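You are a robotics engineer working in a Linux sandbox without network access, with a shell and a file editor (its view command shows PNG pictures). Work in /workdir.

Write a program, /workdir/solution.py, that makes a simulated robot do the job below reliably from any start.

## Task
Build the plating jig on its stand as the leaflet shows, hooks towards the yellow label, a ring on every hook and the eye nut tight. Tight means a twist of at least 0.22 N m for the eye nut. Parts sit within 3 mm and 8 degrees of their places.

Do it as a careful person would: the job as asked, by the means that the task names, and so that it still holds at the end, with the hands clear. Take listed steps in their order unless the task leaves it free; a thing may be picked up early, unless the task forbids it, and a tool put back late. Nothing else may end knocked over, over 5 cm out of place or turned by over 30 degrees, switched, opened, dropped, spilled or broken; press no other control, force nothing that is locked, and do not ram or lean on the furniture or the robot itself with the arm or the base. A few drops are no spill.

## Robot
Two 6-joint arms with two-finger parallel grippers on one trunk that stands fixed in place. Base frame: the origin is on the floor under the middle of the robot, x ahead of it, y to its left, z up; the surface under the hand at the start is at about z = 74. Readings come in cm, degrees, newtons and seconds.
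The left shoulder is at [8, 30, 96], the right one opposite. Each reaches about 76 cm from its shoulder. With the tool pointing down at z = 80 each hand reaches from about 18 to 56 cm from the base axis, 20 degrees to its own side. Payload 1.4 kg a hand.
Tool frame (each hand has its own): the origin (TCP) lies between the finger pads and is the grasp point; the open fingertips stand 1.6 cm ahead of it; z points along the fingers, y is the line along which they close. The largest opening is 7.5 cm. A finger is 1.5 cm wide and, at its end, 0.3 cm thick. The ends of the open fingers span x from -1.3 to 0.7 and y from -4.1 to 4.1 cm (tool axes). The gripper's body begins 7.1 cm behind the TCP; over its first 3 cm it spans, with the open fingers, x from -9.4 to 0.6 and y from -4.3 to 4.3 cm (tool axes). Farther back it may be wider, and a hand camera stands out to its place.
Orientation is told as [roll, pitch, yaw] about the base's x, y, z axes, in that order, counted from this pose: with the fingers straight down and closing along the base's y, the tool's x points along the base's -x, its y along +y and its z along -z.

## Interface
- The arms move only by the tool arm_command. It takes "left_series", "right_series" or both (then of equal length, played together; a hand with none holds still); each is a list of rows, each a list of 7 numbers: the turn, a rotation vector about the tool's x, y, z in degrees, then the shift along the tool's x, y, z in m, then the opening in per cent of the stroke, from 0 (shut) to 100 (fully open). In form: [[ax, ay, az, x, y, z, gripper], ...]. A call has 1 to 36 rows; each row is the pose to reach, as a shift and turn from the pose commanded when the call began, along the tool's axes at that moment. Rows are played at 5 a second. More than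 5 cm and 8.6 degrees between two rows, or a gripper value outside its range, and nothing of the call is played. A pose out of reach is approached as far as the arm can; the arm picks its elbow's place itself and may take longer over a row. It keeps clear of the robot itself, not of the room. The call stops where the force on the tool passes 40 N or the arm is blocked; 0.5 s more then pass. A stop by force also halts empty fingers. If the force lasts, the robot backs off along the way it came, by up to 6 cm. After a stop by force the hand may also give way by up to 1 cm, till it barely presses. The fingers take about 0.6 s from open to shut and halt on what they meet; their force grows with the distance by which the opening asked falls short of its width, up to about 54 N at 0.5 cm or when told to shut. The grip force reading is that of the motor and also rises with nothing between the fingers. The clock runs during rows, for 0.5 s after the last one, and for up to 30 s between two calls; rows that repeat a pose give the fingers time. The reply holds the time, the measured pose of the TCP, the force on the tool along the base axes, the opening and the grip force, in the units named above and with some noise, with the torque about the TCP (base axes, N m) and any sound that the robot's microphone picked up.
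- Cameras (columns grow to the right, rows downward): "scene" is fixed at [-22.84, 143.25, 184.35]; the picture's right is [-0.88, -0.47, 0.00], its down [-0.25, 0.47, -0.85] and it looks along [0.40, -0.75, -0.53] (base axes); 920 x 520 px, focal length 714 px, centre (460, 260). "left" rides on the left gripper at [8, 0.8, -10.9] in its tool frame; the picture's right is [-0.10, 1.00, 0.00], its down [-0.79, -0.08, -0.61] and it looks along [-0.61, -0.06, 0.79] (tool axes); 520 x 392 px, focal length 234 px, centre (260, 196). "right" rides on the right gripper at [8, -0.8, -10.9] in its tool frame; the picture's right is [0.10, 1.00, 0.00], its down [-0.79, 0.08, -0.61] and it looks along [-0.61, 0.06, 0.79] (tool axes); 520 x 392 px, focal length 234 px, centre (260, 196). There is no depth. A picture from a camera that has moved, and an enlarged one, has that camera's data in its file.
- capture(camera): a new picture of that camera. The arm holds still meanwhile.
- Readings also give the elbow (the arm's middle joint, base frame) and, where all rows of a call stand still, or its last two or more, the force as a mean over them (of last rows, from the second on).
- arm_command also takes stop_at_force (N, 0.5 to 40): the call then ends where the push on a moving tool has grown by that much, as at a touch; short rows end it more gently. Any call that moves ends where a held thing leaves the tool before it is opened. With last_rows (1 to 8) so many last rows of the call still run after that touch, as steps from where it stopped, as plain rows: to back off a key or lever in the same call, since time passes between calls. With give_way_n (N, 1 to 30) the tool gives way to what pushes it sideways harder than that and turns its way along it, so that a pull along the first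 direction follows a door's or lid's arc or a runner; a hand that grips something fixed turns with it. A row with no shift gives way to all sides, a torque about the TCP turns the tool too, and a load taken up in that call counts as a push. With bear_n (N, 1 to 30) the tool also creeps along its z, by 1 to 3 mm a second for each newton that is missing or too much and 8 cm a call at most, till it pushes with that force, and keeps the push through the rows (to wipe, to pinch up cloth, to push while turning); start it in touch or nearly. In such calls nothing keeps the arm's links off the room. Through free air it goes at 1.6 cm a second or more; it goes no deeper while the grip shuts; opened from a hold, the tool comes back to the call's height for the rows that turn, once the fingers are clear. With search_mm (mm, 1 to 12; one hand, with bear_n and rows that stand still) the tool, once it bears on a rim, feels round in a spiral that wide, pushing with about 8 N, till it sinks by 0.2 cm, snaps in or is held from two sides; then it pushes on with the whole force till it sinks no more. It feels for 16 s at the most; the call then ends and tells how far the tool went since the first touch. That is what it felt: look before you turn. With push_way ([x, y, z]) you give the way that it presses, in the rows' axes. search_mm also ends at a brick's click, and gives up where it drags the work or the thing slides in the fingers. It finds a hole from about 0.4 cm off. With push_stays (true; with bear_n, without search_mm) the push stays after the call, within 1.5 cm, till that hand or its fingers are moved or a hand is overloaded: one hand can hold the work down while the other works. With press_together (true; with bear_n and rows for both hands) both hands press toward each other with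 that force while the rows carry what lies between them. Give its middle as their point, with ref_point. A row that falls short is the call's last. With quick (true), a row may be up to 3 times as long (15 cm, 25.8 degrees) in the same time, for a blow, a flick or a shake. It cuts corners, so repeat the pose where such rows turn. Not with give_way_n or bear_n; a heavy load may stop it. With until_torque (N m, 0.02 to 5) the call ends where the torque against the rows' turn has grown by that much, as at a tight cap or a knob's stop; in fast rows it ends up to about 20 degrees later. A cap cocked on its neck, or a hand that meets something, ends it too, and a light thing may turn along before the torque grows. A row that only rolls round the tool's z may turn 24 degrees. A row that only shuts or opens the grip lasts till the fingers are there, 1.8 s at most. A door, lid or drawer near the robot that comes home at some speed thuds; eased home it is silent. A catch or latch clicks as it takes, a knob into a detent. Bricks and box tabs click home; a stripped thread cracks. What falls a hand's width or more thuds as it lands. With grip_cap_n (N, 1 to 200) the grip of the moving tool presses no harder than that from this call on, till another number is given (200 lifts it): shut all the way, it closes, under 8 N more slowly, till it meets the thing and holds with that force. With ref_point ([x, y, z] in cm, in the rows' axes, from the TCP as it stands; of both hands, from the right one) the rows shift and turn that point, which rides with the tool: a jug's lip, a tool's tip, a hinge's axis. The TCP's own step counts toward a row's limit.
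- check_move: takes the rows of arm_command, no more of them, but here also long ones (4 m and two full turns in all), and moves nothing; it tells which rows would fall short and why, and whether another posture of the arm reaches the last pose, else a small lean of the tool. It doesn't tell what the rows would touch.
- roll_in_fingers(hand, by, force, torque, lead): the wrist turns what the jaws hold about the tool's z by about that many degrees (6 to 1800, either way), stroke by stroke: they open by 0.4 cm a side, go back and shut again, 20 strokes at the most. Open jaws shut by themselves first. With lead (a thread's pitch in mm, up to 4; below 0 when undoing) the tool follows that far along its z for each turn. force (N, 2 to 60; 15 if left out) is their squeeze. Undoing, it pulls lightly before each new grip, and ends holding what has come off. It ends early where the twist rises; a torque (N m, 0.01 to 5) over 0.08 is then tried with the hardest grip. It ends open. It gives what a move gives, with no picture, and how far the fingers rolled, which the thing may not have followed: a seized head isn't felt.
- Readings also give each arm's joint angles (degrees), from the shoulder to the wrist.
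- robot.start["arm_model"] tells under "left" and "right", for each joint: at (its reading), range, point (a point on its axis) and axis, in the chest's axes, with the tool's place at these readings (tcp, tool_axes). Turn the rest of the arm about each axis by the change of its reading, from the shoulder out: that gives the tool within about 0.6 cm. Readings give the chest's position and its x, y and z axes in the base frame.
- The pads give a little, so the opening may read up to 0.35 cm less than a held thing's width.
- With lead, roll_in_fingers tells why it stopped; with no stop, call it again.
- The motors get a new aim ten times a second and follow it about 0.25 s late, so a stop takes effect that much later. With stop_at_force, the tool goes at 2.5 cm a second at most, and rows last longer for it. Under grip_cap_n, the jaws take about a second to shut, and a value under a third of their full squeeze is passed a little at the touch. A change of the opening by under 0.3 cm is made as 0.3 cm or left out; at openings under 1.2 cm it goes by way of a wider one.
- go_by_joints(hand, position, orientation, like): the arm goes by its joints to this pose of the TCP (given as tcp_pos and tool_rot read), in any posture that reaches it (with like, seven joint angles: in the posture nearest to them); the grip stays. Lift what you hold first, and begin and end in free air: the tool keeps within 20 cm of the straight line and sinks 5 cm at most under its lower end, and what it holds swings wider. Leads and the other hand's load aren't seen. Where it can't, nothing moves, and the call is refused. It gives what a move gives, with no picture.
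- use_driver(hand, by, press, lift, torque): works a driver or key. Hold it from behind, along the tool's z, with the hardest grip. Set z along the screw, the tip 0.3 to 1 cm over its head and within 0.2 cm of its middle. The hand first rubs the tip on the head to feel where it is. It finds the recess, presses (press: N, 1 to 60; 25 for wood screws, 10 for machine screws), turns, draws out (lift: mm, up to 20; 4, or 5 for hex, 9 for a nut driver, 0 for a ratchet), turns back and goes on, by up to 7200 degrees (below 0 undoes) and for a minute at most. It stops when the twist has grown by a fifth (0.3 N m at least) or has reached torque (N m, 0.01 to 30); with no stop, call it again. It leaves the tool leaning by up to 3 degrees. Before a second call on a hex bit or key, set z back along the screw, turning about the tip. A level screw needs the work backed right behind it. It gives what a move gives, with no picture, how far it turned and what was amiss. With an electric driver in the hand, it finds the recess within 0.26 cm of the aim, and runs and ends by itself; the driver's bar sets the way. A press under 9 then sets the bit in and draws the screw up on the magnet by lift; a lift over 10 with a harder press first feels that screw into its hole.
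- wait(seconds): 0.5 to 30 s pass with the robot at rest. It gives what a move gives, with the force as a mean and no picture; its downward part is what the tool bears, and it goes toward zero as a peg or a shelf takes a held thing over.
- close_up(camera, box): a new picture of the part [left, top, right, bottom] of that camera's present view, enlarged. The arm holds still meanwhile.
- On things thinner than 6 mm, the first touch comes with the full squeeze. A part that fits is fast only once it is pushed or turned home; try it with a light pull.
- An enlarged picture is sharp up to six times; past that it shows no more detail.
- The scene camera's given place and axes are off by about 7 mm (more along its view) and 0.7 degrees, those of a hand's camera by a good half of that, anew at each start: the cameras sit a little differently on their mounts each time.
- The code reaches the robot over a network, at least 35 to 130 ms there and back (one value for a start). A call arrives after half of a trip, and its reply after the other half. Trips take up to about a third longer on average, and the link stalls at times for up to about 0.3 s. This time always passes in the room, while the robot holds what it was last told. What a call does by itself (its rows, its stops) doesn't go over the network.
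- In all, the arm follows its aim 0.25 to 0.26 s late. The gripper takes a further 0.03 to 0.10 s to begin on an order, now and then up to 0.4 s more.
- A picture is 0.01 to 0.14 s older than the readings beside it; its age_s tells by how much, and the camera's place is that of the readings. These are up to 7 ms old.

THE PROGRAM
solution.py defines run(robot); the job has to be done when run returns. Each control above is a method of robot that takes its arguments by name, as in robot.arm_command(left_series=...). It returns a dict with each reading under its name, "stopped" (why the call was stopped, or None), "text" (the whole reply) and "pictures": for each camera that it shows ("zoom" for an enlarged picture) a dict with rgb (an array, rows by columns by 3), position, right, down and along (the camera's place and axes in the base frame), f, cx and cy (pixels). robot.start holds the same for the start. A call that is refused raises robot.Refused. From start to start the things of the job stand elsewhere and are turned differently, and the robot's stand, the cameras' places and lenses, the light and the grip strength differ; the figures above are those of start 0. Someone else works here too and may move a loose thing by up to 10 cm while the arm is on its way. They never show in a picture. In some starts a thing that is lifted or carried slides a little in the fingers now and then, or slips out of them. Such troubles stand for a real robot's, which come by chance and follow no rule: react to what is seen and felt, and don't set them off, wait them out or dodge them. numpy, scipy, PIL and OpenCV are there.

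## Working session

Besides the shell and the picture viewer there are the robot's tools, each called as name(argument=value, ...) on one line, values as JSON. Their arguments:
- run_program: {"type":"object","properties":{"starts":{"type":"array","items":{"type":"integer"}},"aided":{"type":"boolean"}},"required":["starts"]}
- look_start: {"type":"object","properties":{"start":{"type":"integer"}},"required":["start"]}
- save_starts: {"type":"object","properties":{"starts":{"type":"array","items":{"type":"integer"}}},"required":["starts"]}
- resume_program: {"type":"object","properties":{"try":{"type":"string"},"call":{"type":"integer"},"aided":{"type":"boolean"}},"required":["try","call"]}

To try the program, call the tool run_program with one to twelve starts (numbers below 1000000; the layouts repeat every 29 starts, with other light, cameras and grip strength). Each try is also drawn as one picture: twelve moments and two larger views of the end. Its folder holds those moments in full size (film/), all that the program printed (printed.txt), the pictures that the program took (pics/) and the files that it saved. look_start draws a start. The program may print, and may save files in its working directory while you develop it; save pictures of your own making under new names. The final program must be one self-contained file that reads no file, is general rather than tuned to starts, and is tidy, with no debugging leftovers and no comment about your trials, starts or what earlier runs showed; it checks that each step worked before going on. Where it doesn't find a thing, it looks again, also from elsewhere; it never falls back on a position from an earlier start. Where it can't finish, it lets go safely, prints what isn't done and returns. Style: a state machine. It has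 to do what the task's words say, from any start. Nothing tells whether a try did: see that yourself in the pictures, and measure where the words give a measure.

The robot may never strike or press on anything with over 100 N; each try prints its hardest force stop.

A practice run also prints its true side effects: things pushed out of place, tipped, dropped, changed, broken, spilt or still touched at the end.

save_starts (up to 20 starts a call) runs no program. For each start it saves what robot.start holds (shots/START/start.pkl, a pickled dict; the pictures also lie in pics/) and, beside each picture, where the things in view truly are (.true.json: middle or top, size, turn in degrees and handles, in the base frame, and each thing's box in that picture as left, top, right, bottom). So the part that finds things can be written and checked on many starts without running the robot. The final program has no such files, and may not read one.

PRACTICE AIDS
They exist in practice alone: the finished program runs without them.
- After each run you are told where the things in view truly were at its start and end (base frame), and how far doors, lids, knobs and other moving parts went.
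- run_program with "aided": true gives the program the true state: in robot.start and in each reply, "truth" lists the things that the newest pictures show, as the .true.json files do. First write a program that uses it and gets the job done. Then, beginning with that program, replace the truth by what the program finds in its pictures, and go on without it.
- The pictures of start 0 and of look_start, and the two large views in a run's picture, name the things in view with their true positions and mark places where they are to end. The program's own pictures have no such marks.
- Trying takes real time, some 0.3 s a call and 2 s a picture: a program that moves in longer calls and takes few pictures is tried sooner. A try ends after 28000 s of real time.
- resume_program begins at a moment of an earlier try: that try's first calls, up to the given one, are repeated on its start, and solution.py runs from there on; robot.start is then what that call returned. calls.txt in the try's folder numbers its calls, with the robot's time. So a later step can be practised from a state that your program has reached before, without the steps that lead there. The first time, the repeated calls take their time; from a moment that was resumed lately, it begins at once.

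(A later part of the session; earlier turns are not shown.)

```bash
cd /workdir; cat src/e_bench.py
```

```text
# ---------------------------------------------------------------- finding things

ON_TABLE = spread(0.7, 0.7, 0, 0, 0, 8.0)
LEVEL = spread(0, 0, 0.04, 0.15, 0.15, 0)
ANYWHERE = spread(4.0, 4.0, 0, 0, 0, 5.0)
FIXED = spread(0.4, 0.4, 0.05, 0.1, 0.1, 0.7)
IN_SLOT = spread(0.15, 0.08, 0.04, 2.0, 5.0, 0.7)
GUESSED = {"rack": spread(0.4, 0.4, 0, 0, 0, 2.5), "leaflet": spread(1.5, 3.0, 0.5, 0.5, 2.0, 5.0),
           "nut": spread(0.7, 0.7, 0, 0, 0, 24.0)}
WANTED = {"stand": 1, "leaflet": 1, "tube": 3, "bar": 3, "nut": 1, "washer": 1, "rack": 1}
LEAST_LIKENESS = {"rack": 0.15, "leaflet": 0.4, **dict.fromkeys(RING_KINDS, 0.5)}
FACING_ROBOT = ("stand", "leaflet", "rack")
PROPPED_UP = spread(0.3, 0.3, 0.4, 8.0, 8.0, 0)
TIP_ALLOWANCE = 0.5
PARKED = np.array([-30.0, -45, 120, 72, 90, 0])


def resting(kind, fallen=False):
    """Poses in which a kind of thing rests on a level at z = 0."""
    flat = [shift(z=0.21) @ turn("y", 90)]
    upright = {"tube": [shift(z=TUBE_LENGTH / 2)], "washer": [shift(z=WASHER_HEIGHT / 2)]}
    toppled = {"tube": [shift(z=1.4) @ turn("x", 90)], "nut": [shift(z=1.2) @ turn("y", 101)],
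               "bar": [shift(z=HUB_HEIGHT) @ turn("x", 180), shift(z=1.4) @ turn("y", 90)]}
    poses = flat if kind in RING_KINDS else upright.get(kind, [np.eye(4)])
    return poses + toppled.get(kind, []) if fallen else poses


def hook_evidence(view, T):
    """How clearly bare metal shows where the hooks of a bar at T would be, and not beside them."""
    points = np.array([[(x, place + aside, z) for place in HOOK_PLACES for x, z in HOOK_PROFILE[1:4]]
                       for aside in (0, -1.0, 1.0)])
    metal = lookup(view.paint_map("steel", 1), view.project(carry(T, points)))
    return np.mean(metal[0] - metal[1:].mean(0))


def unexplained(view, pixels, known):
    """Those of the pixels that look at the table's level, with no known thing in the way."""
    ground = view.on_level(pixels, TABLE)
    pixels = pixels[(ground[:, 0] > 15) & (np.linalg.norm(ground - view.eye, axis=1) < 150)]
    for shape, T in known:
        pixels = pixels[np.isinf(first_hits(view, pixels, shape, T)).all(1)]
    return pixels


class Template:
    """Points on a resting thing that show its paints, and points beside it that should not."""

    steps = (1.0, 0.6, 0.4, 0.25, 0.15, 0)

    def __init__(self, kind, rest):
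        self.kind, self.rest = kind, rest
        parts = [(SHAPES[ring], T) for ring, T in RING_SLOTS[::-1]] if kind == "rack" else [(SHAPES[kind], rest)]
        inner, paints = [], []
        for shape, T in parts:
            for points, paint in shape.pieces:
                count = 1 if paint == "mirror" else int(6 + np.ptp(points, axis=0).max())
                mix = RANDOM.dirichlet(np.full(len(points), 0.12 if count > 1 else 50), count)
                inner += list(carry(T, 0.9 * mix @ points + 0.1 * points.mean(0)))
                paints += ["steel" if paint == "mirror" else paint] * count
            if shape.wire:
                line = carry(T, shape.wire[0][::3])
                line = line[line[:, 2] > 2.6] if kind == "rack" else line
                inner, paints = inner + list(line), paints + [shape.wire[2]] * len(line)
        self.inner, self.paints = np.array(inner), np.array(paints)
        self.source = np.repeat(np.arange(len(inner)), 12)
        room = 0.4 + parts[0][0].slim
        outer = self.inner[self.source] + RANDOM.normal(size=(len(self.source), 3)) * room * [1.5, 1.5, 0.5]
        distance = np.min([shape.distance(carry(inverse(T), outer)) for shape, T in parts], 0)
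        beside = RANDOM.permutation(np.flatnonzero((distance > 0.7 * room) & (outer[:, 2] > 0)))[:len(inner) + 20]
        self.outer, self.source = outer[beside], self.source[beside]

    def likeness(self, view, places):
        """How well the picture matches at each place: x, y and yaw on the table."""
        T = shift(places[:, 0], places[:, 1], TABLE) @ turn("z", places[:, 2])
        inner, outer = view.project(carry(T, self.inner)), view.project(carry(T, self.outer))
        score = np.zeros(len(places))
        for paint in set(self.paints):
            image, own = view.paint_map(paint, 1), self.paints == paint
            weight = 0.25 if paint == "steel" and self.kind == "bar" else 1.0
            seen = (lookup(image, inner[:, own]) * view.inside(inner[:, own], 0)).mean(1)
            score += weight * (seen - lookup(image, outer[:, own[self.source]]).mean(1))
        if self.kind in FACING_ROBOT:
            return score / len(set(self.paints))
        return score * (0.4 + 0.6 * ramp(lookup(view.paint_map("table", 8), outer).mean(1), 0.1, 0.4))

    def seeds(self, view, known):
        """Places that would explain pixels of the first paint."""
        paint = self.paints[0]
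        shown = view.paint_map(paint, 1) > 0.5
        if self.kind not in FACING_ROBOT:
            shown &= view.paint_map(paint, 16) < 0.7
        pixels = unexplained(view, RANDOM.permutation(np.argwhere(shown))[:6000, ::-1] + 0.5, known)
        if len(pixels) < 5:
            return np.zeros((0, 3))
        _, cell, crowd = np.unique(pixels // 12, axis=0, return_inverse=True, return_counts=True)
        chance = (0.1 + lookup(view.paint_map("table", 16), pixels[None])[0]) / crowd[cell.ravel()] ** 0.7
        pixels = RANDOM.choice(pixels, 2500, p=chance / chance.sum())
        anchors = RANDOM.choice(self.inner[self.paints == paint], len(pixels))
        widest = {"stand": 12, "rack": 12, "leaflet": 35}.get(self.kind, 180)
        yaws = RANDOM.uniform(-widest, widest, len(pixels))
        middles = view.on_level(pixels, TABLE + anchors[:, 2:]) - carry(turn("z", yaws), anchors[:, None])[:, 0]
        return np.c_[middles[:, :2], yaws]

    def guesses(self, view, known):
        """Likely poses, best first, where no known thing shows."""
        places, sway = self.seeds(view, known), 40 / SHAPES[self.kind].radius
        for size in self.steps if len(places) else ():
            score = self.likeness(view, places) - (places[:, 0] < 15) - (places[:, 0] > 95)
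            places, score, best = places[np.argsort(-score)], np.sort(score)[::-1], []
            while len(places) and len(best) < 8 and score[0] > 0.15:
                best.append(places[0])
                far = np.linalg.norm(places[:, :2] - places[0, :2], axis=1) > 2.0
                places, score = places[far], score[far]
            if not best:
                return []
            places = np.repeat(best, 80, 0) + RANDOM.normal(size=(80 * len(best), 3)) * size * [1, 1, sway]
            if self.kind == "bar":
                places[::3, 2] += 180
            places = np.vstack([best, places])
            if size == 0:
                good = self.likeness(view, np.array(best)) > LEAST_LIKENESS.get(self.kind, 0.28)
                return [shift(x, y, TABLE) @ turn("z", yaw) @ self.rest for x, y, yaw in np.array(best)[good]]
        return []


class RingTemplate(Template):
    """A lying ring mirrors its surroundings; it is told by the sharp edges on both sides of its wire."""

    steps = (0.2, 0.12, 0.06, 0)

    def __init__(self, kind, rest):
        self.kind, self.rest, self.line = kind, rest, carry(rest, SHAPES[kind].wire[0][::3])

    def seeds(self, view, known):
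        pixels = unexplained(view, block(*(np.arange(12.0, size - 12, 4) for size in view.size), (0,))[:, :2], known)
        middles = view.on_level(pixels, TABLE)[:, :2]
        yaws = range(0, 120, 12) if self.kind == "triangle ring" else [0]
        places = [np.c_[middles, np.full(len(middles), yaw)] for yaw in yaws if len(middles)]
        return np.vstack([np.zeros((0, 3))] + [each[np.argsort(-self.likeness(view, each))[:200]] for each in places])

    def likeness(self, view, places):
        points = carry(shift(places[:, 0], places[:, 1], TABLE) @ turn("z", places[:, 2]), self.line)
        pixels, depth = view.project(points), np.maximum(view.local(points)[..., 2:], 2)
        normals = unit(np.roll(pixels, 1, 1) - np.roll(pixels, -1, 1))[..., ::-1] * [-1, 1]
        half = normals * SHAPES[self.kind].wire[1] * view.focal / depth
        return np.mean([view.inside(rim) / (1 + (view.edge_distance(rim, normals) / 2) ** 2)
                        for rim in (pixels + half, pixels - half)], (0, 2))


class LeafletTemplate(Template):
    """The leaflet is told by its foot: paper above, table before it, and no paper beside it."""

    def __init__(self, kind, rest):
        self.kind, self.rest, lean = kind, rest, turn("y", 30)
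        self.inner = carry(lean, block((0,), np.linspace(-19.5, 19.5, 27), (0.6, 2.0)))
        self.paints = np.full(len(self.inner), "paper")
        self.face = carry(lean, block((0,), (-20, -10, 0, 10, 20), np.linspace(3, 29, 8)))
        self.beside = carry(lean, block((0,), (-23, 23), np.linspace(1, 12, 6)))
        self.before = block((-1.5,), np.linspace(-19.5, 19.5, 27), (0,))

    def likeness(self, view, places):
        T = shift(places[:, 0], places[:, 1], TABLE) @ turn("z", places[:, 2])

        def shown(points, paint):
            pixels = view.project(carry(T, points))
            return lookup(view.paint_map(paint, 4), pixels) * view.inside(pixels, 0)

        foot = shown(self.inner, "paper").reshape(len(T), -1, 2).mean(2) * shown(self.before, "table")
        return foot.mean(1) + 0.4 * (shown(self.face, "paper").mean(1) - shown(self.beside, "paper").mean(1))


@lru_cache(maxsize=None)
def templates(kind, fallen):
    style = RingTemplate if kind in RING_KINDS else LeafletTemplate if kind == "leaflet" else Template
    return [style(kind, rest) for rest in resting(kind, fallen)]


class Bench:
    """The two hands, the things on the table, and looking and moving among them.

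    While a ring changes hands, giver holds the true shapes of the giving arm, so that the other can come close.
    While later steps are weighed, foreseen holds the room that the finished jig will take.
    """

    def __init__(self, robot):
        self.belief, self.things, self.giver, self.edges = Belief(), [], [], None
        self.surveyed, self.foreseen = False, []
        self.hands = [Hand(robot, self.belief, side) for side in SIDES]
        self.chest = shift(*robot.start["chest position"]) @ shift(6)
        self.hands[0].partner, self.hands[1].partner = self.hands[::-1]
        for hand in self.hands:
            view = View(hand.first_picture, hand.camera, hand.cast)
            self.learn_cast(hand, view)
            self.fit_fingers(hand, view)

    def all_of(self, kind):
        return [thing for thing in self.things if thing.kind == kind and not thing.lost]

    def solids(self, *left_out):
        return [(thing.shape, thing.world()) for thing in self.things if not thing.lost and thing not in left_out]

    def hiders(self, *left_out):
        return self.solids(*left_out) + [part for hand in self.hands for part in hand.parts()]

    def known(self, fallen):
        """Shapes that explain what a picture shows; a fallen part may lie on the rack or on the stand's plate."""
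        stands, racks = (self.all_of(kind) * fallen for kind in ("stand", "rack"))
        return self.hiders(*stands, *racks) + [(POST, stand.world()) for stand in stands]

    # ------------------------------------------------------------ looking

    def learn_cast(self, hand, view):
        seen, cast = colour_cast(view)
        if seen > hand.wood_seen:
            hand.wood_seen, hand.cast, view.cast, view.maps = seen, cast, cast, {}

    def fit_fingers(self, hand, view):
        shape, T = hand.parts()[0]
        fit = Fit(view, shape, T, self.solids(), self.belief.relative(hand.tool, hand.camera, T[:3, 3])[1])
        if fit.quality > 0.7 and fit.surprise < 25:
            self.belief.absorb(hand.tool, hand.camera, fit)

    def trial(self, view, thing):
        view.refresh()
        T = thing.world()
        return Fit(view, thing.shape, T, self.hiders(thing), self.belief.relative(thing, view.frame, T[:3, 3])[1])

    def fit(self, view, thing, least=0.5, fewest=14):
        """Fits a thing in a picture, with more and more of its slack if need be, and takes the best fit in.

        Returns whether that fit was good, or None if too little of the thing shows.
        """
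        saved, tries = self.belief.covariance, []
        for share in (0, 1) if thing.guessed else (0, 1, 2.5):
            self.belief.covariance = saved.copy()
            thing.stir(share)
            for hand in self.hands:
                self.belief.loosen(hand.tool, hand.wobble() * 3 * share ** 2 * (view.frame is hand.camera))
            fit = self.trial(view, thing)
            merit = (fit.quality - 0.04 * share) * (fit.count >= fewest + 18 * share and fit.surprise < 20)
            tries.append((merit, fit, self.belief.covariance))
            if merit > 0.74 or fit.count < fewest / 2:
                break
        merit, fit, self.belief.covariance = max(tries, key=lambda each: each[0])
        thing.last_fit = fit
        if merit < max(least, 0.58 * (thing.kind in RING_KINDS)):
            self.belief.covariance = saved
            return False if fit.count >= fewest else None
        if thing.guessed:
            self.belief.loosen(thing, in_own_axes(ANYWHERE, pose(thing.T[:3, :3], (0, 0, 0))))
            thing.guessed = False
        self.belief.absorb(thing, view.frame, fit)
        return True

    def zoom_box(self, hand, points, margin):
        """The part of a hand's picture that holds the points with a margin in cm; None if that is all of it."""
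        view = View(hand.first_picture, hand.camera, hand.cast)
        pixels = view.project(points)
        pad = margin * view.focal / np.maximum(view.local(points)[:, 2:], 5)
        low, high = np.clip((pixels - pad).min(0), 0, view.size), np.clip((pixels + pad).max(0), 0, view.size)
        size = view.size * max(((high - low) / view.size).max(), 1 / 5)
        corner = np.clip((low + high - size) / 2, 0, view.size - size)
        return None if size[0] > 0.85 * view.size[0] else np.r_[corner, corner + size].round().astype(int).tolist()

    def look(self, hand, things, points=None, margin=1.2):
        """One enlarged picture of the things (or of these points), and for each whether it was there."""
        if points is None:
            points = np.vstack([thing.corners() for thing in things])
        view = hand.picture(self.zoom_box(hand, points, margin))
        return [self.fit(view, thing) for thing in things]

    def look_at(self, hand, thing):
        """Looks at a thing together with what it rests on; says whether it was there."""
        if isinstance(thing.parent, Thing):
            return self.look(hand, [thing.parent, thing], thing.corners(), 2.5)[1]
        return self.look(hand, [thing])[0]

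    def missing(self):
        counts = dict(WANTED, **{kind: 4 for kind in RING_KINDS if self.all_of("rack")})
        return [kind for kind, count in counts.items() if len(self.all_of(kind)) < count]

    def scan(self, hand, points, fallen):
        """A wide picture refits what is known and is searched for what is missing; rings need a closer one."""
        wide = hand.picture()
        self.learn_cast(hand, wide)
        for thing in self.all_of("stand") + self.all_of("bar") + self.all_of("tube"):
            thing.stir(0.15)
            self.fit(wide, thing, 0.7, 40)
        for kind in self.missing():
            view = hand.picture(self.zoom_box(hand, points, 9.0)) if kind in RING_KINDS else wide
            for template in templates(kind, fallen):
                view.refresh()
                guesses = template.guesses(view, self.known(fallen)) if kind in self.missing() else []
                for seen in [inverse(view.camera) @ T for T in guesses[:5]]:
                    if kind in self.missing():
                        self.try_guess(hand, view, template, hand.camera.world() @ seen, fallen)

    def try_guess(self, hand, view, template, T, fallen):
        """Accepts a guessed thing if its outline fits, also in an enlarged picture, and if it has room."""
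        view.refresh()
        kind, rest = template.kind, template.rest
        ground = T @ inverse(rest)
        levels = TABLE + np.array([0, RACK_FLOOR, PLATE_TOP, RACK_TOP] if fallen else [0])
        places = [shift(*view.on_level(view.project(ground[:3, 3]), level)) @ turn("z", azimuth_of(ground[:, 0])) @ rest
                  for level in levels]
        T = next((place for place in places if not self.crowded(kind, place)), None)
        if T is None:
            return
        propped = T is not places[0]
        doubt, slack = (in_own_axes(each + propped * PROPPED_UP, rest)
                        for each in (LEVEL + GUESSED.get(kind, ON_TABLE), ON_TABLE))
        saved, known = self.belief.snapshot(), list(self.things)
        twins = [thing for thing in self.all_of(kind) if thing.parent is None and apart(thing.world(), T)[0] < 4]
        thing = twins[0] if twins else Thing(self.belief, kind, None, T, doubt)
        thing.put(None, T, doubt, FIXED if kind in FACING_ROBOT else slack)
        thing.guessed, thing.propped = True, propped
        self.things += [] if twins else [thing]
        found = self.confirm_rack(hand, thing) if kind == "rack" else self.confirm(hand, view, thing)
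        if not found or (not propped and self.crowded(kind, thing.world(), thing)):
            self.things = known
            self.belief.restore(saved)

    def crowded(self, kind, T, *left_out):
        """Whether a thing at T would stand in another."""
        balls = np.array([[0, 0, 0.3, 0.8]]) if kind in FACING_ROBOT else load_balls(kind)
        return any((shape.distance(carry(inverse(place) @ T, balls[:, :3])) - balls[:, 3]).min() < -0.3
                   for shape, place in self.solids(*left_out))

    def confirm(self, hand, view, thing):
        view.refresh()
        T = thing.world()
        if thing.kind in FACING_ROBOT:
            return self.fit(view, thing, 0.65, 60)
        shown, whole = (len(outline(view, thing.shape, T, others, 2.0)[0]) for others in (self.hiders(thing), []))
        if shown < 0.7 * whole or view.inside(view.project(carry(T, thing.shape.corners)), 0).mean() < 0.8:
            return False
        if whole > 100 and self.trial(view, thing).quality < 0.45:
            return False
        view = hand.picture(self.zoom_box(hand, carry(T, thing.shape.corners), 1.2))
        if thing.kind == "bar":
            seen = self.trial(view, thing).pose
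            lead = hook_evidence(view, seen) - hook_evidence(view, seen @ turn("z", 180))
            if abs(lead) < 0.15:
                return False
            thing.T = T @ turn("z", 180 * (lead < 0))
        return self.fit(view, thing, 0.62)

    def confirm_rack(self, hand, rack):
        """The rack's slots look alike, so it is also fitted whole slots away from the guess."""
        view = hand.picture(self.zoom_box(hand, rack.corners(), 3.0))
        self.things += [Thing(self.belief, kind, rack, slot, IN_SLOT) for kind, slot in RING_SLOTS]
        options = []
        for T in rack.T @ shift(np.array([0, -1, 1]) * SLOT_PITCH):
            rack.T = T
            options.append((self.trial(view, rack).quality, T))
        rack.T = max(options, key=lambda option: option[0])[1]
        return view.inside(view.project(rack.corners())).mean() > 0.7 and self.fit(view, rack, 0.72, 300)

    # ------------------------------------------------------------ keeping clear

    def clearance(self, hand, joints, opening=None, left_out=(), loaded=False, alone=False):
        """Least room, up to 3 cm, round arm and hand (and load, if asked) at each set of joint angles."""
        frames = hand.frames(np.atleast_2d(joints))
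        balls = hand_balls(hand.sign)
        if loaded and hand.load is not None:
            carried = load_balls(hand.load.kind)
            balls = np.vstack([balls, np.c_[carry(hand.load.T, carried[:, :3]), carried[:, 3:]]])
        opening = np.reshape(max(hand.width, hand.opening) if opening is None else opening, (-1, 1, 1))
        centres = carry(frames[-1], balls[:, :3]) + opening / 2 * balls[:, 5:] * frames[-1][:, None, :3, 1]
        centres = np.concatenate([centres] + [carry(frames[k], part[:, :3]) for k, part in ARM_BALLS.items()], 1)
        sizes = np.vstack([balls[:, 3:5]] + [part[:, 3:5] for part in ARM_BALLS.values()]).sum(1)
        radii = np.broadcast_to(sizes, centres.shape[:2])
        room = np.minimum(centres[..., 2] - TABLE - radii + TIP_ALLOWANCE * (sizes < 0.25), 3.0)
        low, high = centres.min((0, 1)) - 9, centres.max((0, 1)) + 9
        still = self.solids(hand.load, *left_out) + [(CHEST, self.chest)] + self.unknown_space() + self.foreseen
        for (shape, T), reach in [(each, radii) for each in still] + [(each, radii + 0.6) for each in self.giver]:
            corners = carry(T, shape.corners)
            if np.all(corners.max(0) > low) and np.all(corners.min(0) < high):
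                local = carry(inverse(T), centres)
                near = (np.abs(local - shape.middle) - shape.corners[-1] + shape.middle).max(-1) < reach + room
                if near.any():
                    room[near] = np.minimum(room[near], shape.distance(local[near]) - reach[near])
        if not (alone or self.giver):
            theirs = hand.partner.bulk()
            gaps = (cdist(centres.reshape(-1, 3), theirs[:, :3]) - theirs[:, 3]).min(1)
            room = np.minimum(room, gaps.reshape(room.shape) - radii)
        return room.min(1)

    def unknown_space(self):
        """Room that may hold tall things which have not been found yet."""
        depth = 41 if not self.all_of("stand") else 58 if not self.all_of("leaflet") else None
        fog = [] if depth is None else [(FOG, shift(depth, 0, TABLE))]
        return [] if self.surveyed else fog + [(MIST, shift(z=TABLE))]

    def route(self, hand, goal, margin=1.5):
        """Waypoints in joint angles to the goal: the shortest free way on a random map."""
        def room(joints):
            return self.clearance(hand, joints, loaded=True)

        ends = np.array([hand.joints, goal])
        at_ends = room(ends)

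        def free(a, b):
            way = np.linspace(a, b, int(np.abs(b - a) @ [1, 1, 0.8, 0.5, 0.4, 0.25] / 1.2) + 2)
            needed = np.minimum((at_ends - 0.15 + 0.08 * cdist(way, ends)).min(1), margin)
            return np.all(room(way) >= needed)

        if free(*ends):
            return ends[1:]
        for width in (12, 20, 35, 50):
            nodes = ends[0] + RANDOM.uniform(-0.1, 1.1, (120, 1)).clip(0, 1) * (ends[1] - ends[0])
            nodes += width * (RANDOM.normal(size=(120, 6)) * RANDOM.uniform(0.4, 1.2, (120, 1)) - [0, 0.5, 0, 0, 0, 0])
            reachable = hand.solve(hand.frames(nodes)[-1])[1] > 3
            nodes = np.vstack([ends, nodes[reachable & (np.abs(nodes[:, 0]) < 100) & (nodes[:, 2] > 25)]])
            nodes = nodes[(room(nodes) > margin + 0.5) | (np.arange(len(nodes)) < 2)]
            lengths = cdist(*[nodes * [1, 1, 0.8, 0.6, 0.6, 0.4]] * 2) + 10
            lengths[0, 1] = lengths[1, 0] = 0
            checked = set()
            for _ in range(80):
                total, before = shortest_path(lengths, indices=1, return_predecessors=True)
                if np.isinf(total[0]):
                    break
                way = [0]
                while way[-1] != 1:
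                    way.append(before[way[-1]])
                for a, b in zip(way, way[1:]):
                    if (a, b) not in checked and not free(nodes[a], nodes[b]):
                        lengths[a, b] = lengths[b, a] = 0
                        break
                    checked.add((a, b))
                else:
                    return nodes[way[1:]]
        return None

    def make_room(self, hand, poses):
        """Parks the other hand if it is in the way at any of these tool poses."""
        joints = hand.solve(np.asarray(poses))[0]
        if np.any(self.clearance(hand, joints, loaded=True) < self.clearance(hand, joints, loaded=True, alone=True)):
            self.park(hand.partner)

    def travel(self, hand, T, insist=True):
        """Takes a hand to T through free air; if it insists, the other hand gives way."""
        goal, spare = hand.solve(T)
        if spare < 0:
            raise Trouble("a pose is out of reach")
        path = self.route(hand, goal)
        if path is None and insist and not self.giver:
            self.park(hand.partner)
            path = self.route(hand, goal)
        if path is None:
            raise Trouble("there is no free way")
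        for way in (path, path[-1:]):
            if not hand.follow(way, 1.0 if hand.load is None else 0.8):
                raise Trouble(f"the arm did not get there: {hand.reply['stopped'] or 'out of its reach'}")
            distance, angle = apart(hand.pose(), hand.frames(goal)[-1])
            hand.adrift |= distance > 0.6 or angle > 1.8
            if not hand.adrift:
                break

    def park(self, hand):
        if np.abs(PARKED - hand.joints).max() > 5:
            self.travel(hand, hand.frames(PARKED)[-1], insist=False)

    def go_and_see(self, hand, points, distances, elevations, azimuths=None, left_out=(), alone=False):
        """Takes a camera to the nearest free place from which the points show; says whether there is one."""
        count, target = 400, points.mean(0)
        if azimuths is None:
            azimuths = azimuth_of(target - hand.origin[:3, 3]) + np.array([-50, 50])
        limits = np.array([azimuths, elevations, distances], float)
        azimuth, elevation, distance = RANDOM.uniform(*limits.T, (count, 3)).T
        eyes = target - (turn("z", azimuth) @ turn("y", elevation))[:, :3, 0] * distance[:, None]
        poses = shift(*eyes.T) @ pointing(azimuth, 68 - elevation) @ shift(*-hand.camera.T[:3, 3])
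        blockers = self.solids(*left_out) + ([] if alone else hand.partner.parts())

        def shows(eye, shapes):
            depths = [shape.depths(carry(inverse(T), eye), (points - eye) @ T[:3, :3]).min(1) for shape, T in shapes]
            return np.mean(np.min(depths + [np.ones(len(points))], 0) > 0.97) > 0.7

        view = View(hand.first_picture, hand.camera, hand.cast)
        sight = target - view.eye
        now = azimuth_of(sight), -math.degrees(math.asin(unit(sight)[2])), np.linalg.norm(sight)
        if (np.all(np.abs(now - limits.mean(1)) < np.ptp(limits, axis=1) / 2 + 3) and view.local(target)[2] > 0
                and view.inside(view.project(points), 30).all() and shows(view.eye, blockers + hand.parts())):
            return True
        joints, spare = hand.solve(poses)
        usable = np.flatnonzero(spare > 5)
        usable = usable[np.argsort(np.abs(joints[usable] - hand.joints).max(1))][:100]
        for k in usable[self.clearance(hand, joints[usable], alone=alone) > 2.5] if len(usable) else []:
            if shows(eyes[k], blockers):
                try:
                    if alone:
                        self.make_room(hand, [poses[k]])
                    self.travel(hand, poses[k], insist=alone)
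                except Slip:
                    raise
                except Trouble as trouble:
                    print(f"going to look: {trouble}")
                    return False
                return True
        return False
```

```bash
cd /workdir; cat src/f_plan.py
```

```text
# ---------------------------------------------------------------- grasps, places and plans

STAND_OFF, LIFT = 4.0, 3.0
WIDE_GAPE, NUT_PILOT = 5.4, 0.65
NUT_SEAT = STUD_FOOT + WASHER_HEIGHT
Hold = namedtuple("Hold", "pose width cost lifts shallow", defaults=(True, False))
Plan = namedtuple("Plan", "hand thing grasp hold berth")


def hold(point, azimuth, pitch, spot, width, cost=0.0, lifts=True, roll=0.0):
    """A grasp, in the thing's frame, that brings a spot (x, z) of the tool to the point."""
    return Hold(shift(*point) @ pointing(azimuth, pitch, roll) @ shift(-spot[0], 0, -spot[1]), width, cost, lifts)


def low_tip(pitch):
    """The spot of the fingertip that comes nearest to the table."""
    return 0.6 * min(pitch / 30, 1), 1.6


def bar_holds():
    """By the hub from the hooks' side, to build with; by the hub otherwise, to turn; by an arm or hook, to drag."""
    holds = [hold((-0.55 * side, 0, 0.25 + 1.17 * math.sin(math.radians(pitch))), 90 - 90 * side, pitch,
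                  (-0.55, 1.6), 2.8, 0.2) for side in (1, -1) for pitch in (30, 44, 47, 50, 53)]
    for azimuth in (90, -90):
        holds += [hold((0, 0, 0.3), azimuth, pitch, low_tip(pitch), 2.8) for pitch in (0, 15, 30, 45)]
        holds += [hold((0, y, 0.3), azimuth, pitch, low_tip(pitch), 1.04, 0.5, False)
                  for y in (-9.5, -6.5, 6.5, 9.5) for pitch in (15, 30, 45)]
        holds += [hold((0, math.copysign(10, -azimuth), 0.3), azimuth + skew, pitch, low_tip(pitch), 1.04, cost, False)
                  for skew, pitch, cost in ((0, 50, 1), (14, 45, 3), (-14, 45, 3), (27, 42, 5), (-27, 42, 5))]
    pinches = ((-2.6, 0.05, 35, 0, 1), (-2.6, 0.05, 50, 0, 1), (-3.1, 0.25, 52, 0, 2), (-3.0, 0.6, 56, 25, 3),
               (-3.0, 0.6, 56, -25, 3))
    return holds + [hold((x, y, z), 0, pitch, low_tip(pitch), 0.56, cost, False, roll)
                    for y in HOOK_PLACES for x, z, pitch, roll, cost in pinches]


def nut_holds():
    """By the eye, flat or across; by the collar, for a nut that has toppled."""
    holds = [hold((0, 0, EYE_CENTRE), azimuth, pitch, (0, 0.2), width, cost)
             for azimuth, width, cost in ((90, 0.7, 0), (0, 3.4, 1.5)) for pitch in (25, 40, 48, 54, 57)]
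    return holds + [hold((0, 0, 0.9), azimuth, pitch, (0, 1.1), 2.4, 2.5)
                    for azimuth in (0, 90) for pitch in (52, 58, 64)]


def ring_holds(kind):
    """Pinches of the wire: skewed about it, leaning along it, and more or less deep between the fingers."""
    line, thickness, _ = SHAPES[kind].wire
    places = (-0.7, 0, 0.7) if kind == "triangle ring" else (0,)
    upright = itertools.product(places, range(-45, 46, 15), range(-60, 61, 20), (0.75, 1.0))
    skewed = itertools.product((0,), (-90, -75, -60, 60, 75, 90), (-45, -25, 0, 25, 45), (0.9, 1.35))
    holds = []
    for along, twist, lean, depth in itertools.chain(upright, skewed):
        T = (turn("x", 180) @ shift(0, along, -line[:, 2].min()) @ turn("y", twist) @ pointing(90, lean)
             @ shift(0.1, 0, -depth))
        if hand_shape(2 * thickness + 0.35).distance(carry(inverse(T), line)).min() > thickness - 0.02:
            cost = (twist / 60) ** 2 + (lean / 110) ** 2 + 1.2 * (depth - 0.75)
            holds.append(Hold(T, 2 * thickness, cost, shallow=depth > 1.2))
    return holds


HOLDS = {
    "tube": [hold((0, 0, z), 0, pitch, (0, 0.9), 2.8) for pitch in (0, 25, 45, 52, 58, 64) for z in (1.0, 1.5)],
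    "bar": bar_holds(),
    "washer": [hold((0, 0, -WASHER_HEIGHT / 2), 0, pitch, low_tip(pitch), 2.8, pitch / 100)
               for pitch in (0, 20, 35, 42, 50, 55)],
    "nut": nut_holds(),
    **{kind: ring_holds(kind) for kind in RING_KINDS},
}


@lru_cache(maxsize=None)
def symmetries(kind):
    """Turns after which a thing looks the same."""
    if kind in RING_KINDS:
        spins, flip = turn("x", np.arange(0, 360, 120 if kind == "triangle ring" else 15)), turn("z", 180)
    elif kind in ("tube", "washer"):
        spins, flip = turn("z", np.arange(0, 360, 12)), turn("x", 180)
    else:
        return turn("z", [0, 180] if kind == "nut" else [0])
    return np.concatenate([spins, spins @ flip])


class Berth:
    """A place for a thing on an anchor (None: the table), the poses that will do there, and the way in.

    The way is a list of moves of the goal in the anchor's frame, from the stand-off to where the hand lets go.
    A part that is lost within the catchment, along x and y, may have dropped into the berth.
    """

    catchment = (2.2, 3.5)

    def __init__(self, kind, anchor, rest, way, slack):
        self.kind, self.anchor, self.rest, self.way, self.slack = kind, anchor, rest, way, slack
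        self.goals, self.costs, self.thing = rest @ symmetries(kind), 0.0, None

    def base(self):
        return np.eye(4) if self.anchor is None else self.anchor.world()

    def place(self):
        return self.base() @ self.rest


class PostBerth(Berth):
    """A place on the post, at a level above the table; entry is the rise at which the part clears the stud."""

    catchment = (10.0, 10.0)

    def __init__(self, kind, stand, level):
        self.entry = STUD_TOP - level
        way = shift(z=np.r_[self.entry + 1.8, np.linspace(self.entry, 0, int(self.entry / 5) + 2)])
        super().__init__(kind, stand, shift(z=level - SHAPES[kind].corners[0, 2]), way,
                         spread(0.05, 0.05, 0.1, 1.5, 1.5, 2.5))
        if kind == "nut":
            self.goals, self.slack = self.rest @ turn("z", np.arange(0, 360, 5)), spread(0.03, 0.03, 0.2, 0.7, 0.7, 15)


class HookBerth(Berth):
    """A ring's place on a hook; the ring may come in swung a little about the hook's dip."""

    def __init__(self, kind, bar, place):
        line, thickness, _ = SHAPES[kind].wire
        drop = 2.0 if kind == "triangle ring" else math.sqrt((line[0, 1] - thickness) ** 2 - 0.28 ** 2)
        way = shift([-3.3, -2.0, -1.1, 0, 0], 0, [drop + 0.72, drop + 0.72, drop + 0.68, drop + 0.1, 0.2])
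        self.dip, swings = shift(DIP_X, place, DIP_Z), np.array([0, -7, 7, -14, 14])
        super().__init__(kind, bar, self.dip @ shift(z=-drop), way, spread(0.25, 0.1, 0.08, 4, 3, 8))
        self.goals = ((self.dip @ turn("y", swings) @ shift(z=-drop))[:, None] @ symmetries(kind)).reshape(-1, 4, 4)
        self.costs = np.repeat((swings / 11) ** 2, len(symmetries(kind)))


def post_berths(stand):
    """The places on the post, from the bottom up; the nut's is where it starts on the thread."""
    berths, level = [], PLATE_TOP
    for kind in ("tube", "bar") * 3 + ("washer",):
        berths.append(PostBerth(kind, stand, level))
        level += np.ptp(SHAPES[kind].corners[:, 2])
    return berths + [PostBerth("nut", stand, STUD_TOP - NUT_PILOT)]


def table_berth(kind, rest, way=shift(z=[LIFT, 0.05])):
    return Berth(kind, None, rest, way, in_own_axes(ON_TABLE + LEVEL, pose(rest[:3, :3], (0, 0, 0))))


def lift_for(thing):
    """How far a thing is raised once it is gripped."""
    return {"hand": 0.0, "bar": 0.5}.get(thing.support(), LIFT)


class Planner:
    """Rates grasps by the joints' spare travel and the room round the hand; below zero means impossible.

    With a whim above zero the holds are rated partly by chance, so that a step that failed is tried another way.
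    """

    def __init__(self, bench):
        self.bench, self.whim = bench, 0.0

    def rate(self, hand, stages, costs, left_out=()):
        """Score of each candidate; a stage holds their tool poses and openings at one moment."""
        least_spare, least_room = (3, 0.2) if hand.load is None else (1, 0.05)
        alive, spare, joints = np.flatnonzero(np.isfinite(costs)), np.full(len(costs), 25.0), []
        for tools, _ in stages:
            joints.append(np.zeros((len(costs), 6)))
            joints[-1][alive], left = hand.solve(tools[alive])
            spare[alive] = np.minimum(spare[alive], left)
            alive = alive[spare[alive] > least_spare]
        ease = 15 + 1.5 * np.sqrt(np.maximum(spare, 0) / 25) - costs
        alive = alive[np.argsort(-ease[alive] + RANDOM.uniform(0, 1, len(alive)))][:700]
        room = np.full(len(costs), 1.5)
        for (_, openings), angles in zip(stages, joints):
            if len(alive):
                found = self.bench.clearance(hand, angles[alive], openings[alive], left_out, alone=True)
                room[alive] = np.minimum(room[alive], found)
                alive = alive[room[alive] > least_room]
        score = np.full(len(costs), -np.inf)
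        score[alive] = ease[alive] + 1.2 * np.log(room[alive])
        return score

    def picks(self, hand, thing, T, wanted=True, dragging=False):
        """For each hold, the score of the best way to take the thing at T, and that grasp."""
        holds = HOLDS[thing.kind]
        grasps = symmetries(thing.kind) @ np.array([hold.pose for hold in holds])[:, None]
        tools = (shift(z=0.4 * thing.propped) @ T @ grasps).reshape(-1, 4, 4)
        apt = np.array([(hold.lifts or dragging) and (thing.parent is None or not hold.shallow) for hold in holds])
        costs = [hold.cost for hold in holds] + RANDOM.uniform(0, self.whim, len(holds))
        costs, widths = (np.repeat(each, grasps.shape[1])
                         for each in (np.where(apt & wanted, costs, np.inf), [hold.width for hold in holds]))
        stages = [(tools @ shift(z=-STAND_OFF * share), widths + GAPE) for share in (0, 0.5, 1)]
        stages.append((shift(z=0 if dragging else lift_for(thing)) @ tools, widths))
        score = self.rate(hand, stages, costs, [thing]).reshape(len(holds), -1)
        return score.max(1), grasps[np.arange(len(holds)), score.argmax(1)]

    def places(self, hand, berth, holds, wanted=True, left_out=()):
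        """For each hold, the score of the best way into the berth, and that goal."""
        goals = (berth.goals @ np.array([hold.pose for hold in holds])[:, None]).reshape(-1, 4, 4)
        widths = np.repeat([hold.width for hold in holds], len(berth.goals))
        costs = np.where(wanted, np.zeros(len(holds)), np.inf)[:, None] + berth.costs + np.zeros(len(berth.goals))
        way = berth.base() @ berth.way
        last = way[-1] @ goals
        stages = [(last, widths + LET_GO)] + [(move @ goals, widths) for move in way[:-1]]
        stages.append((last @ shift(z=-STAND_OFF), widths + LET_GO))
        score = self.rate(hand, stages, costs.ravel(), left_out).reshape(len(holds), -1)
        return score.max(1), berth.goals[score.argmax(1)]

    def deliver(self, hand, berths):
        """The best of the berths for what a hand holds, and the goal there; None if it can reach none."""
        held = [hand.hold._replace(pose=inverse(hand.load.T))]
        options = [(*self.places(hand, berth, held), berth) for berth in berths]
        options = [(score[0], berth, goals[0]) for score, goals, berth in options if score[0] > 0]
        return max(options, key=lambda option: option[0])[1:] if options else None

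    def later_picks(self, hand, thing, T, wanted=True):
        """The scores that the holds will have once the jig stands."""
        self.bench.foreseen = [(JIG, stand.world()) for stand in self.bench.all_of("stand")]
        scores = self.picks(hand, thing, T, wanted)[0]
        self.bench.foreseen = []
        return scores

    def hemmed_in(self, thing):
        """Whether neither hand could lift the thing once the jig stands."""
        return not any(np.isfinite(self.later_picks(hand, thing, thing.world())).any() for hand in self.bench.hands)

    def ring_plans(self, rings, berths):
        """Plans, best first and None where there is none, that take one of the rings to a hook or on its way."""
        yield self.direct(rings, berths)
        yield from (self.fetch(ring, berths[0]) for ring in rings)

    def stack_plans(self, parts, berths):
        """Plans, best first and None where there is none, that lead to a part in the first of the post's berths.

        Parts that the jig would hem in are used first, or are moved out before the next bar goes on.
        """
        kind, berth_for = berths[0].kind, {berth.kind: berth for berth in berths[::-1]}
        hemmed = [part for part in parts if part.kind in berth_for and part.tries["moved"] < 5 and self.hemmed_in(part)]
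        first = self.direct([part for part in hemmed if part.kind == kind], berths[:1])
        for part in hemmed if kind == "bar" else []:
            if first is None or part is not first.thing:
                yield self.relay(part, berth_for[part.kind]) or self.bring_near(part)
        yield first
        parts = [part for part in parts if part.kind == kind]
        yield self.direct(parts, berths[:1])
        yield from (self.relay(part, berths[0]) for part in parts)
        yield from (self.bring_near(part) for part in parts)

    def direct(self, things, berths):
        """A plan that takes one of the things to one of the berths and leaves good plans for the other berths."""
        holds = HOLDS[berths[0].kind]
        scores, plans = np.full((len(berths), max(len(things), len(berths))), -100.0), {}
        for hand in self.bench.hands if things else []:
            picks = [self.picks(hand, thing, thing.world()) for thing in things]
            wanted = np.any([np.isfinite(score) for score, _ in picks], 0)
            for row, berth in enumerate(berths if wanted.any() else []):
                placing = self.places(hand, berth, holds, wanted, things if len(things) == 1 else ())[0]
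                for column, (picking, grasps) in enumerate(picks):
                    best = np.argmax(picking + placing)
                    if picking[best] + placing[best] > scores[row, column]:
                        scores[row, column] = picking[best] + placing[best]
                        plans[row, column] = Plan(hand, things[column], grasps[best], holds[best], berth)
        pairs = [pair for pair in zip(*linear_sum_assignment(-scores)) if pair in plans]
        return plans[max(pairs, key=scores.__getitem__)] if pairs else None

    def fetch(self, thing, berth):
        """A plan that takes the thing with the best hold there is, whether or not that suits the berth."""
        options = [(*self.picks(hand, thing, thing.world()), hand) for hand in self.bench.hands]
        score, grasps, hand = max(options, key=lambda option: option[0].max())
        best = score.argmax()
        return Plan(hand, thing, grasps[best], HOLDS[thing.kind][best], berth) if score[best] > 0 else None

    def handover(self, giver, berths):
        """Joint angles at which a hand best holds out its ring, and the plan of the hand that takes it."""
        bench, ring, taker = self.bench, giver.load, giver.partner
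        holds = HOLDS[ring.kind]
        ends = np.array([self.places(taker, berth, holds, left_out=[ring])[0] for berth in berths])
        lows, highs = (32, -10, TABLE + 12, -30, 20, -100), (48, 10, TABLE + 30, 100, 100, 100)
        x, y, z, inward, pitch, roll = RANDOM.uniform(lows, highs, (600, 6)).T
        joints, spare = giver.solve(shift(x, y, z) @ pointing(-giver.sign * inward, pitch, roll))
        joints = joints[spare > 12]
        joints, options = joints[bench.clearance(giver, joints, loaded=True, alone=True) > 2.5], []
        for count, angles in enumerate(joints[:40]):
            bench.giver = giver.parts(angles) + [(CAMERA, giver.frames(angles)[-1])]
            onward = ends.max(0) if count < 25 and np.isfinite(ends).any() else np.zeros(len(holds))
            picking, grasps = self.picks(taker, ring, giver.frames(angles)[-1] @ ring.T, np.isfinite(onward))
            best = np.argmax(picking + onward)
            plan = Plan(taker, ring, grasps[best], holds[best], berths[ends[:, best].argmax()])
            options += [(picking[best] + onward[best], angles, plan)] if picking[best] > 0 else []
            if len(options) >= 6:
                break
        bench.giver = []
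        return max(options, key=lambda option: option[0])[1:] if options else None

    def swing(self, nut):
        """The hand, pitch and middle azimuth that best allow a quarter turn round the nut's eye."""
        eye, options = carry(nut.world(), (0, 0, EYE_CENTRE)), []
        pitches, asides = (grid.ravel() for grid in np.meshgrid(np.arange(35, 76, 5), np.arange(-20, 21, 10)))
        for hand in self.bench.hands:
            middles = asides + azimuth_of(eye - hand.origin[:3, 3])
            stages = [(shift(*eye) @ pointing(middles + aside, pitches), np.full(len(pitches), WIDE_GAPE))
                      for aside in (-50, 0, 50)]
            score = self.rate(hand, stages, np.abs(pitches - 55) / 100, [nut])
            options.append((score.max(), hand, pitches[score.argmax()], middles[score.argmax()]))
        return max(options, key=lambda option: option[0])[1:]

    def free_spots(self, thing, count, rest=None):
        """Resting poses with room round them, on the part of the table where the parts were seen."""
        rest, balls, edges = resting(thing.kind)[0] if rest is None else rest, load_balls(thing.kind), self.bench.edges
        places = RANDOM.uniform([25, -35, -180], [65, 65, 180], (60 * count, 3))
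        places = places[np.argsort(np.linalg.norm(places[:, :2] - thing.world()[:2, 3], axis=1)
                                   * RANDOM.uniform(0.3, 1, len(places)))]
        spots = shift(*places[:, :2].T, TABLE) @ turn("z", places[:, 2]) @ rest
        points = carry(spots, balls[:, :3])
        room = 4 - (points[..., :2] @ edges[:, :2].T + edges[:, 2]).max(2)
        for shape, T in self.bench.solids(thing):
            room = np.minimum(room, shape.distance(carry(inverse(T), points).reshape(-1, 3)).reshape(room.shape))
        return spots[(room - balls[:, 3]).min(1) > 3.0][:count]

    def aside(self, hand):
        """A berth on the table for what a hand holds: in its resting pose if that can be, else as it is held."""
        thing, balls = hand.load, load_balls(hand.load.kind)
        tilted = pose(thing.world()[:3, :3], (0, 0, 0))
        as_held = shift(z=(balls[:, 3] - carry(tilted, balls[:, :3])[:, 2]).max()) @ tilted
        for rest in (None, as_held):
            for spot in self.free_spots(thing, 60, rest):
                berth = table_berth(thing.kind, spot)
                if self.deliver(hand, [berth]):
                    return berth
        return None

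    def relay(self, thing, berth):
        """A plan that sets the thing down where a hand can then take it to the berth."""
        hands = self.bench.hands
        ends = [self.places(hand, berth, HOLDS[thing.kind], left_out=[thing])[0] for hand in hands]
        return self.move(thing, lambda spot: max((self.later_picks(hand, thing, spot, np.isfinite(end)) + end).max()
                                                 for hand, end in zip(hands, ends)))

    def bring_near(self, thing):
        """A plan that sets the thing down where clearly more holds reach it, or else drags it nearer."""
        def holds_at(T):
            return sum(np.isfinite(self.later_picks(hand, thing, T)).sum() for hand in self.bench.hands)

        needed = holds_at(thing.world()) + 2
        return self.move(thing, lambda spot: holds_at(spot) - needed) or self.drag(thing)

    def move(self, thing, worth):
        """A plan that sets the thing down on a free spot whose worth is above zero."""
        holds, hands, options = HOLDS[thing.kind], self.bench.hands, []
        picks = [self.picks(hand, thing, thing.world()) for hand in hands]
        for spot in self.free_spots(thing, 150) if np.isfinite([score for score, _ in picks]).any() else []:
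            onward, stop = worth(spot), table_berth(thing.kind, spot)
            for hand, (picking, grasps) in zip(hands, picks) if onward > 0 else []:
                total = picking + self.places(hand, stop, holds, np.isfinite(picking), [thing])[0]
                best = total.argmax()
                if total[best] > 0:
                    options.append((onward + total[best], Plan(hand, thing, grasps[best], holds[best], stop)))
            if len(options) >= 6:
                break
        return max(options, key=lambda option: option[0])[1] if options else None

    def drag(self, thing):
        """A plan that pulls a far thing along the table towards the robot."""
        holds, T, balls = HOLDS[thing.kind], thing.world(), load_balls(thing.kind)
        for length, aside, hand in itertools.product((12, 7, 4), (0, 25, -25, 50, -50), self.bench.hands):
            picking, grasps = self.picks(hand, thing, T, dragging=True)
            pull = length * turn("z", azimuth_of(hand.origin[:3, 3] - T[:3, 3]) + aside)[:3, 0]
            stop = table_berth(thing.kind, shift(*pull) @ T, shift(*np.outer(-pull, [0.6, 0.3, 0])))
            swept = carry(stop.way @ stop.rest, balls[:, :3]).reshape(-1, 3)
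            if min(shape.distance(carry(inverse(place), swept)).min() for shape, place in self.bench.solids(thing)) > 2:
                total = picking + self.places(hand, stop, holds, np.isfinite(picking), [thing])[0]
                if total.max() > 0:
                    return Plan(hand, thing, grasps[total.argmax()], holds[total.argmax()]._replace(lifts=False), stop)
        return None
```

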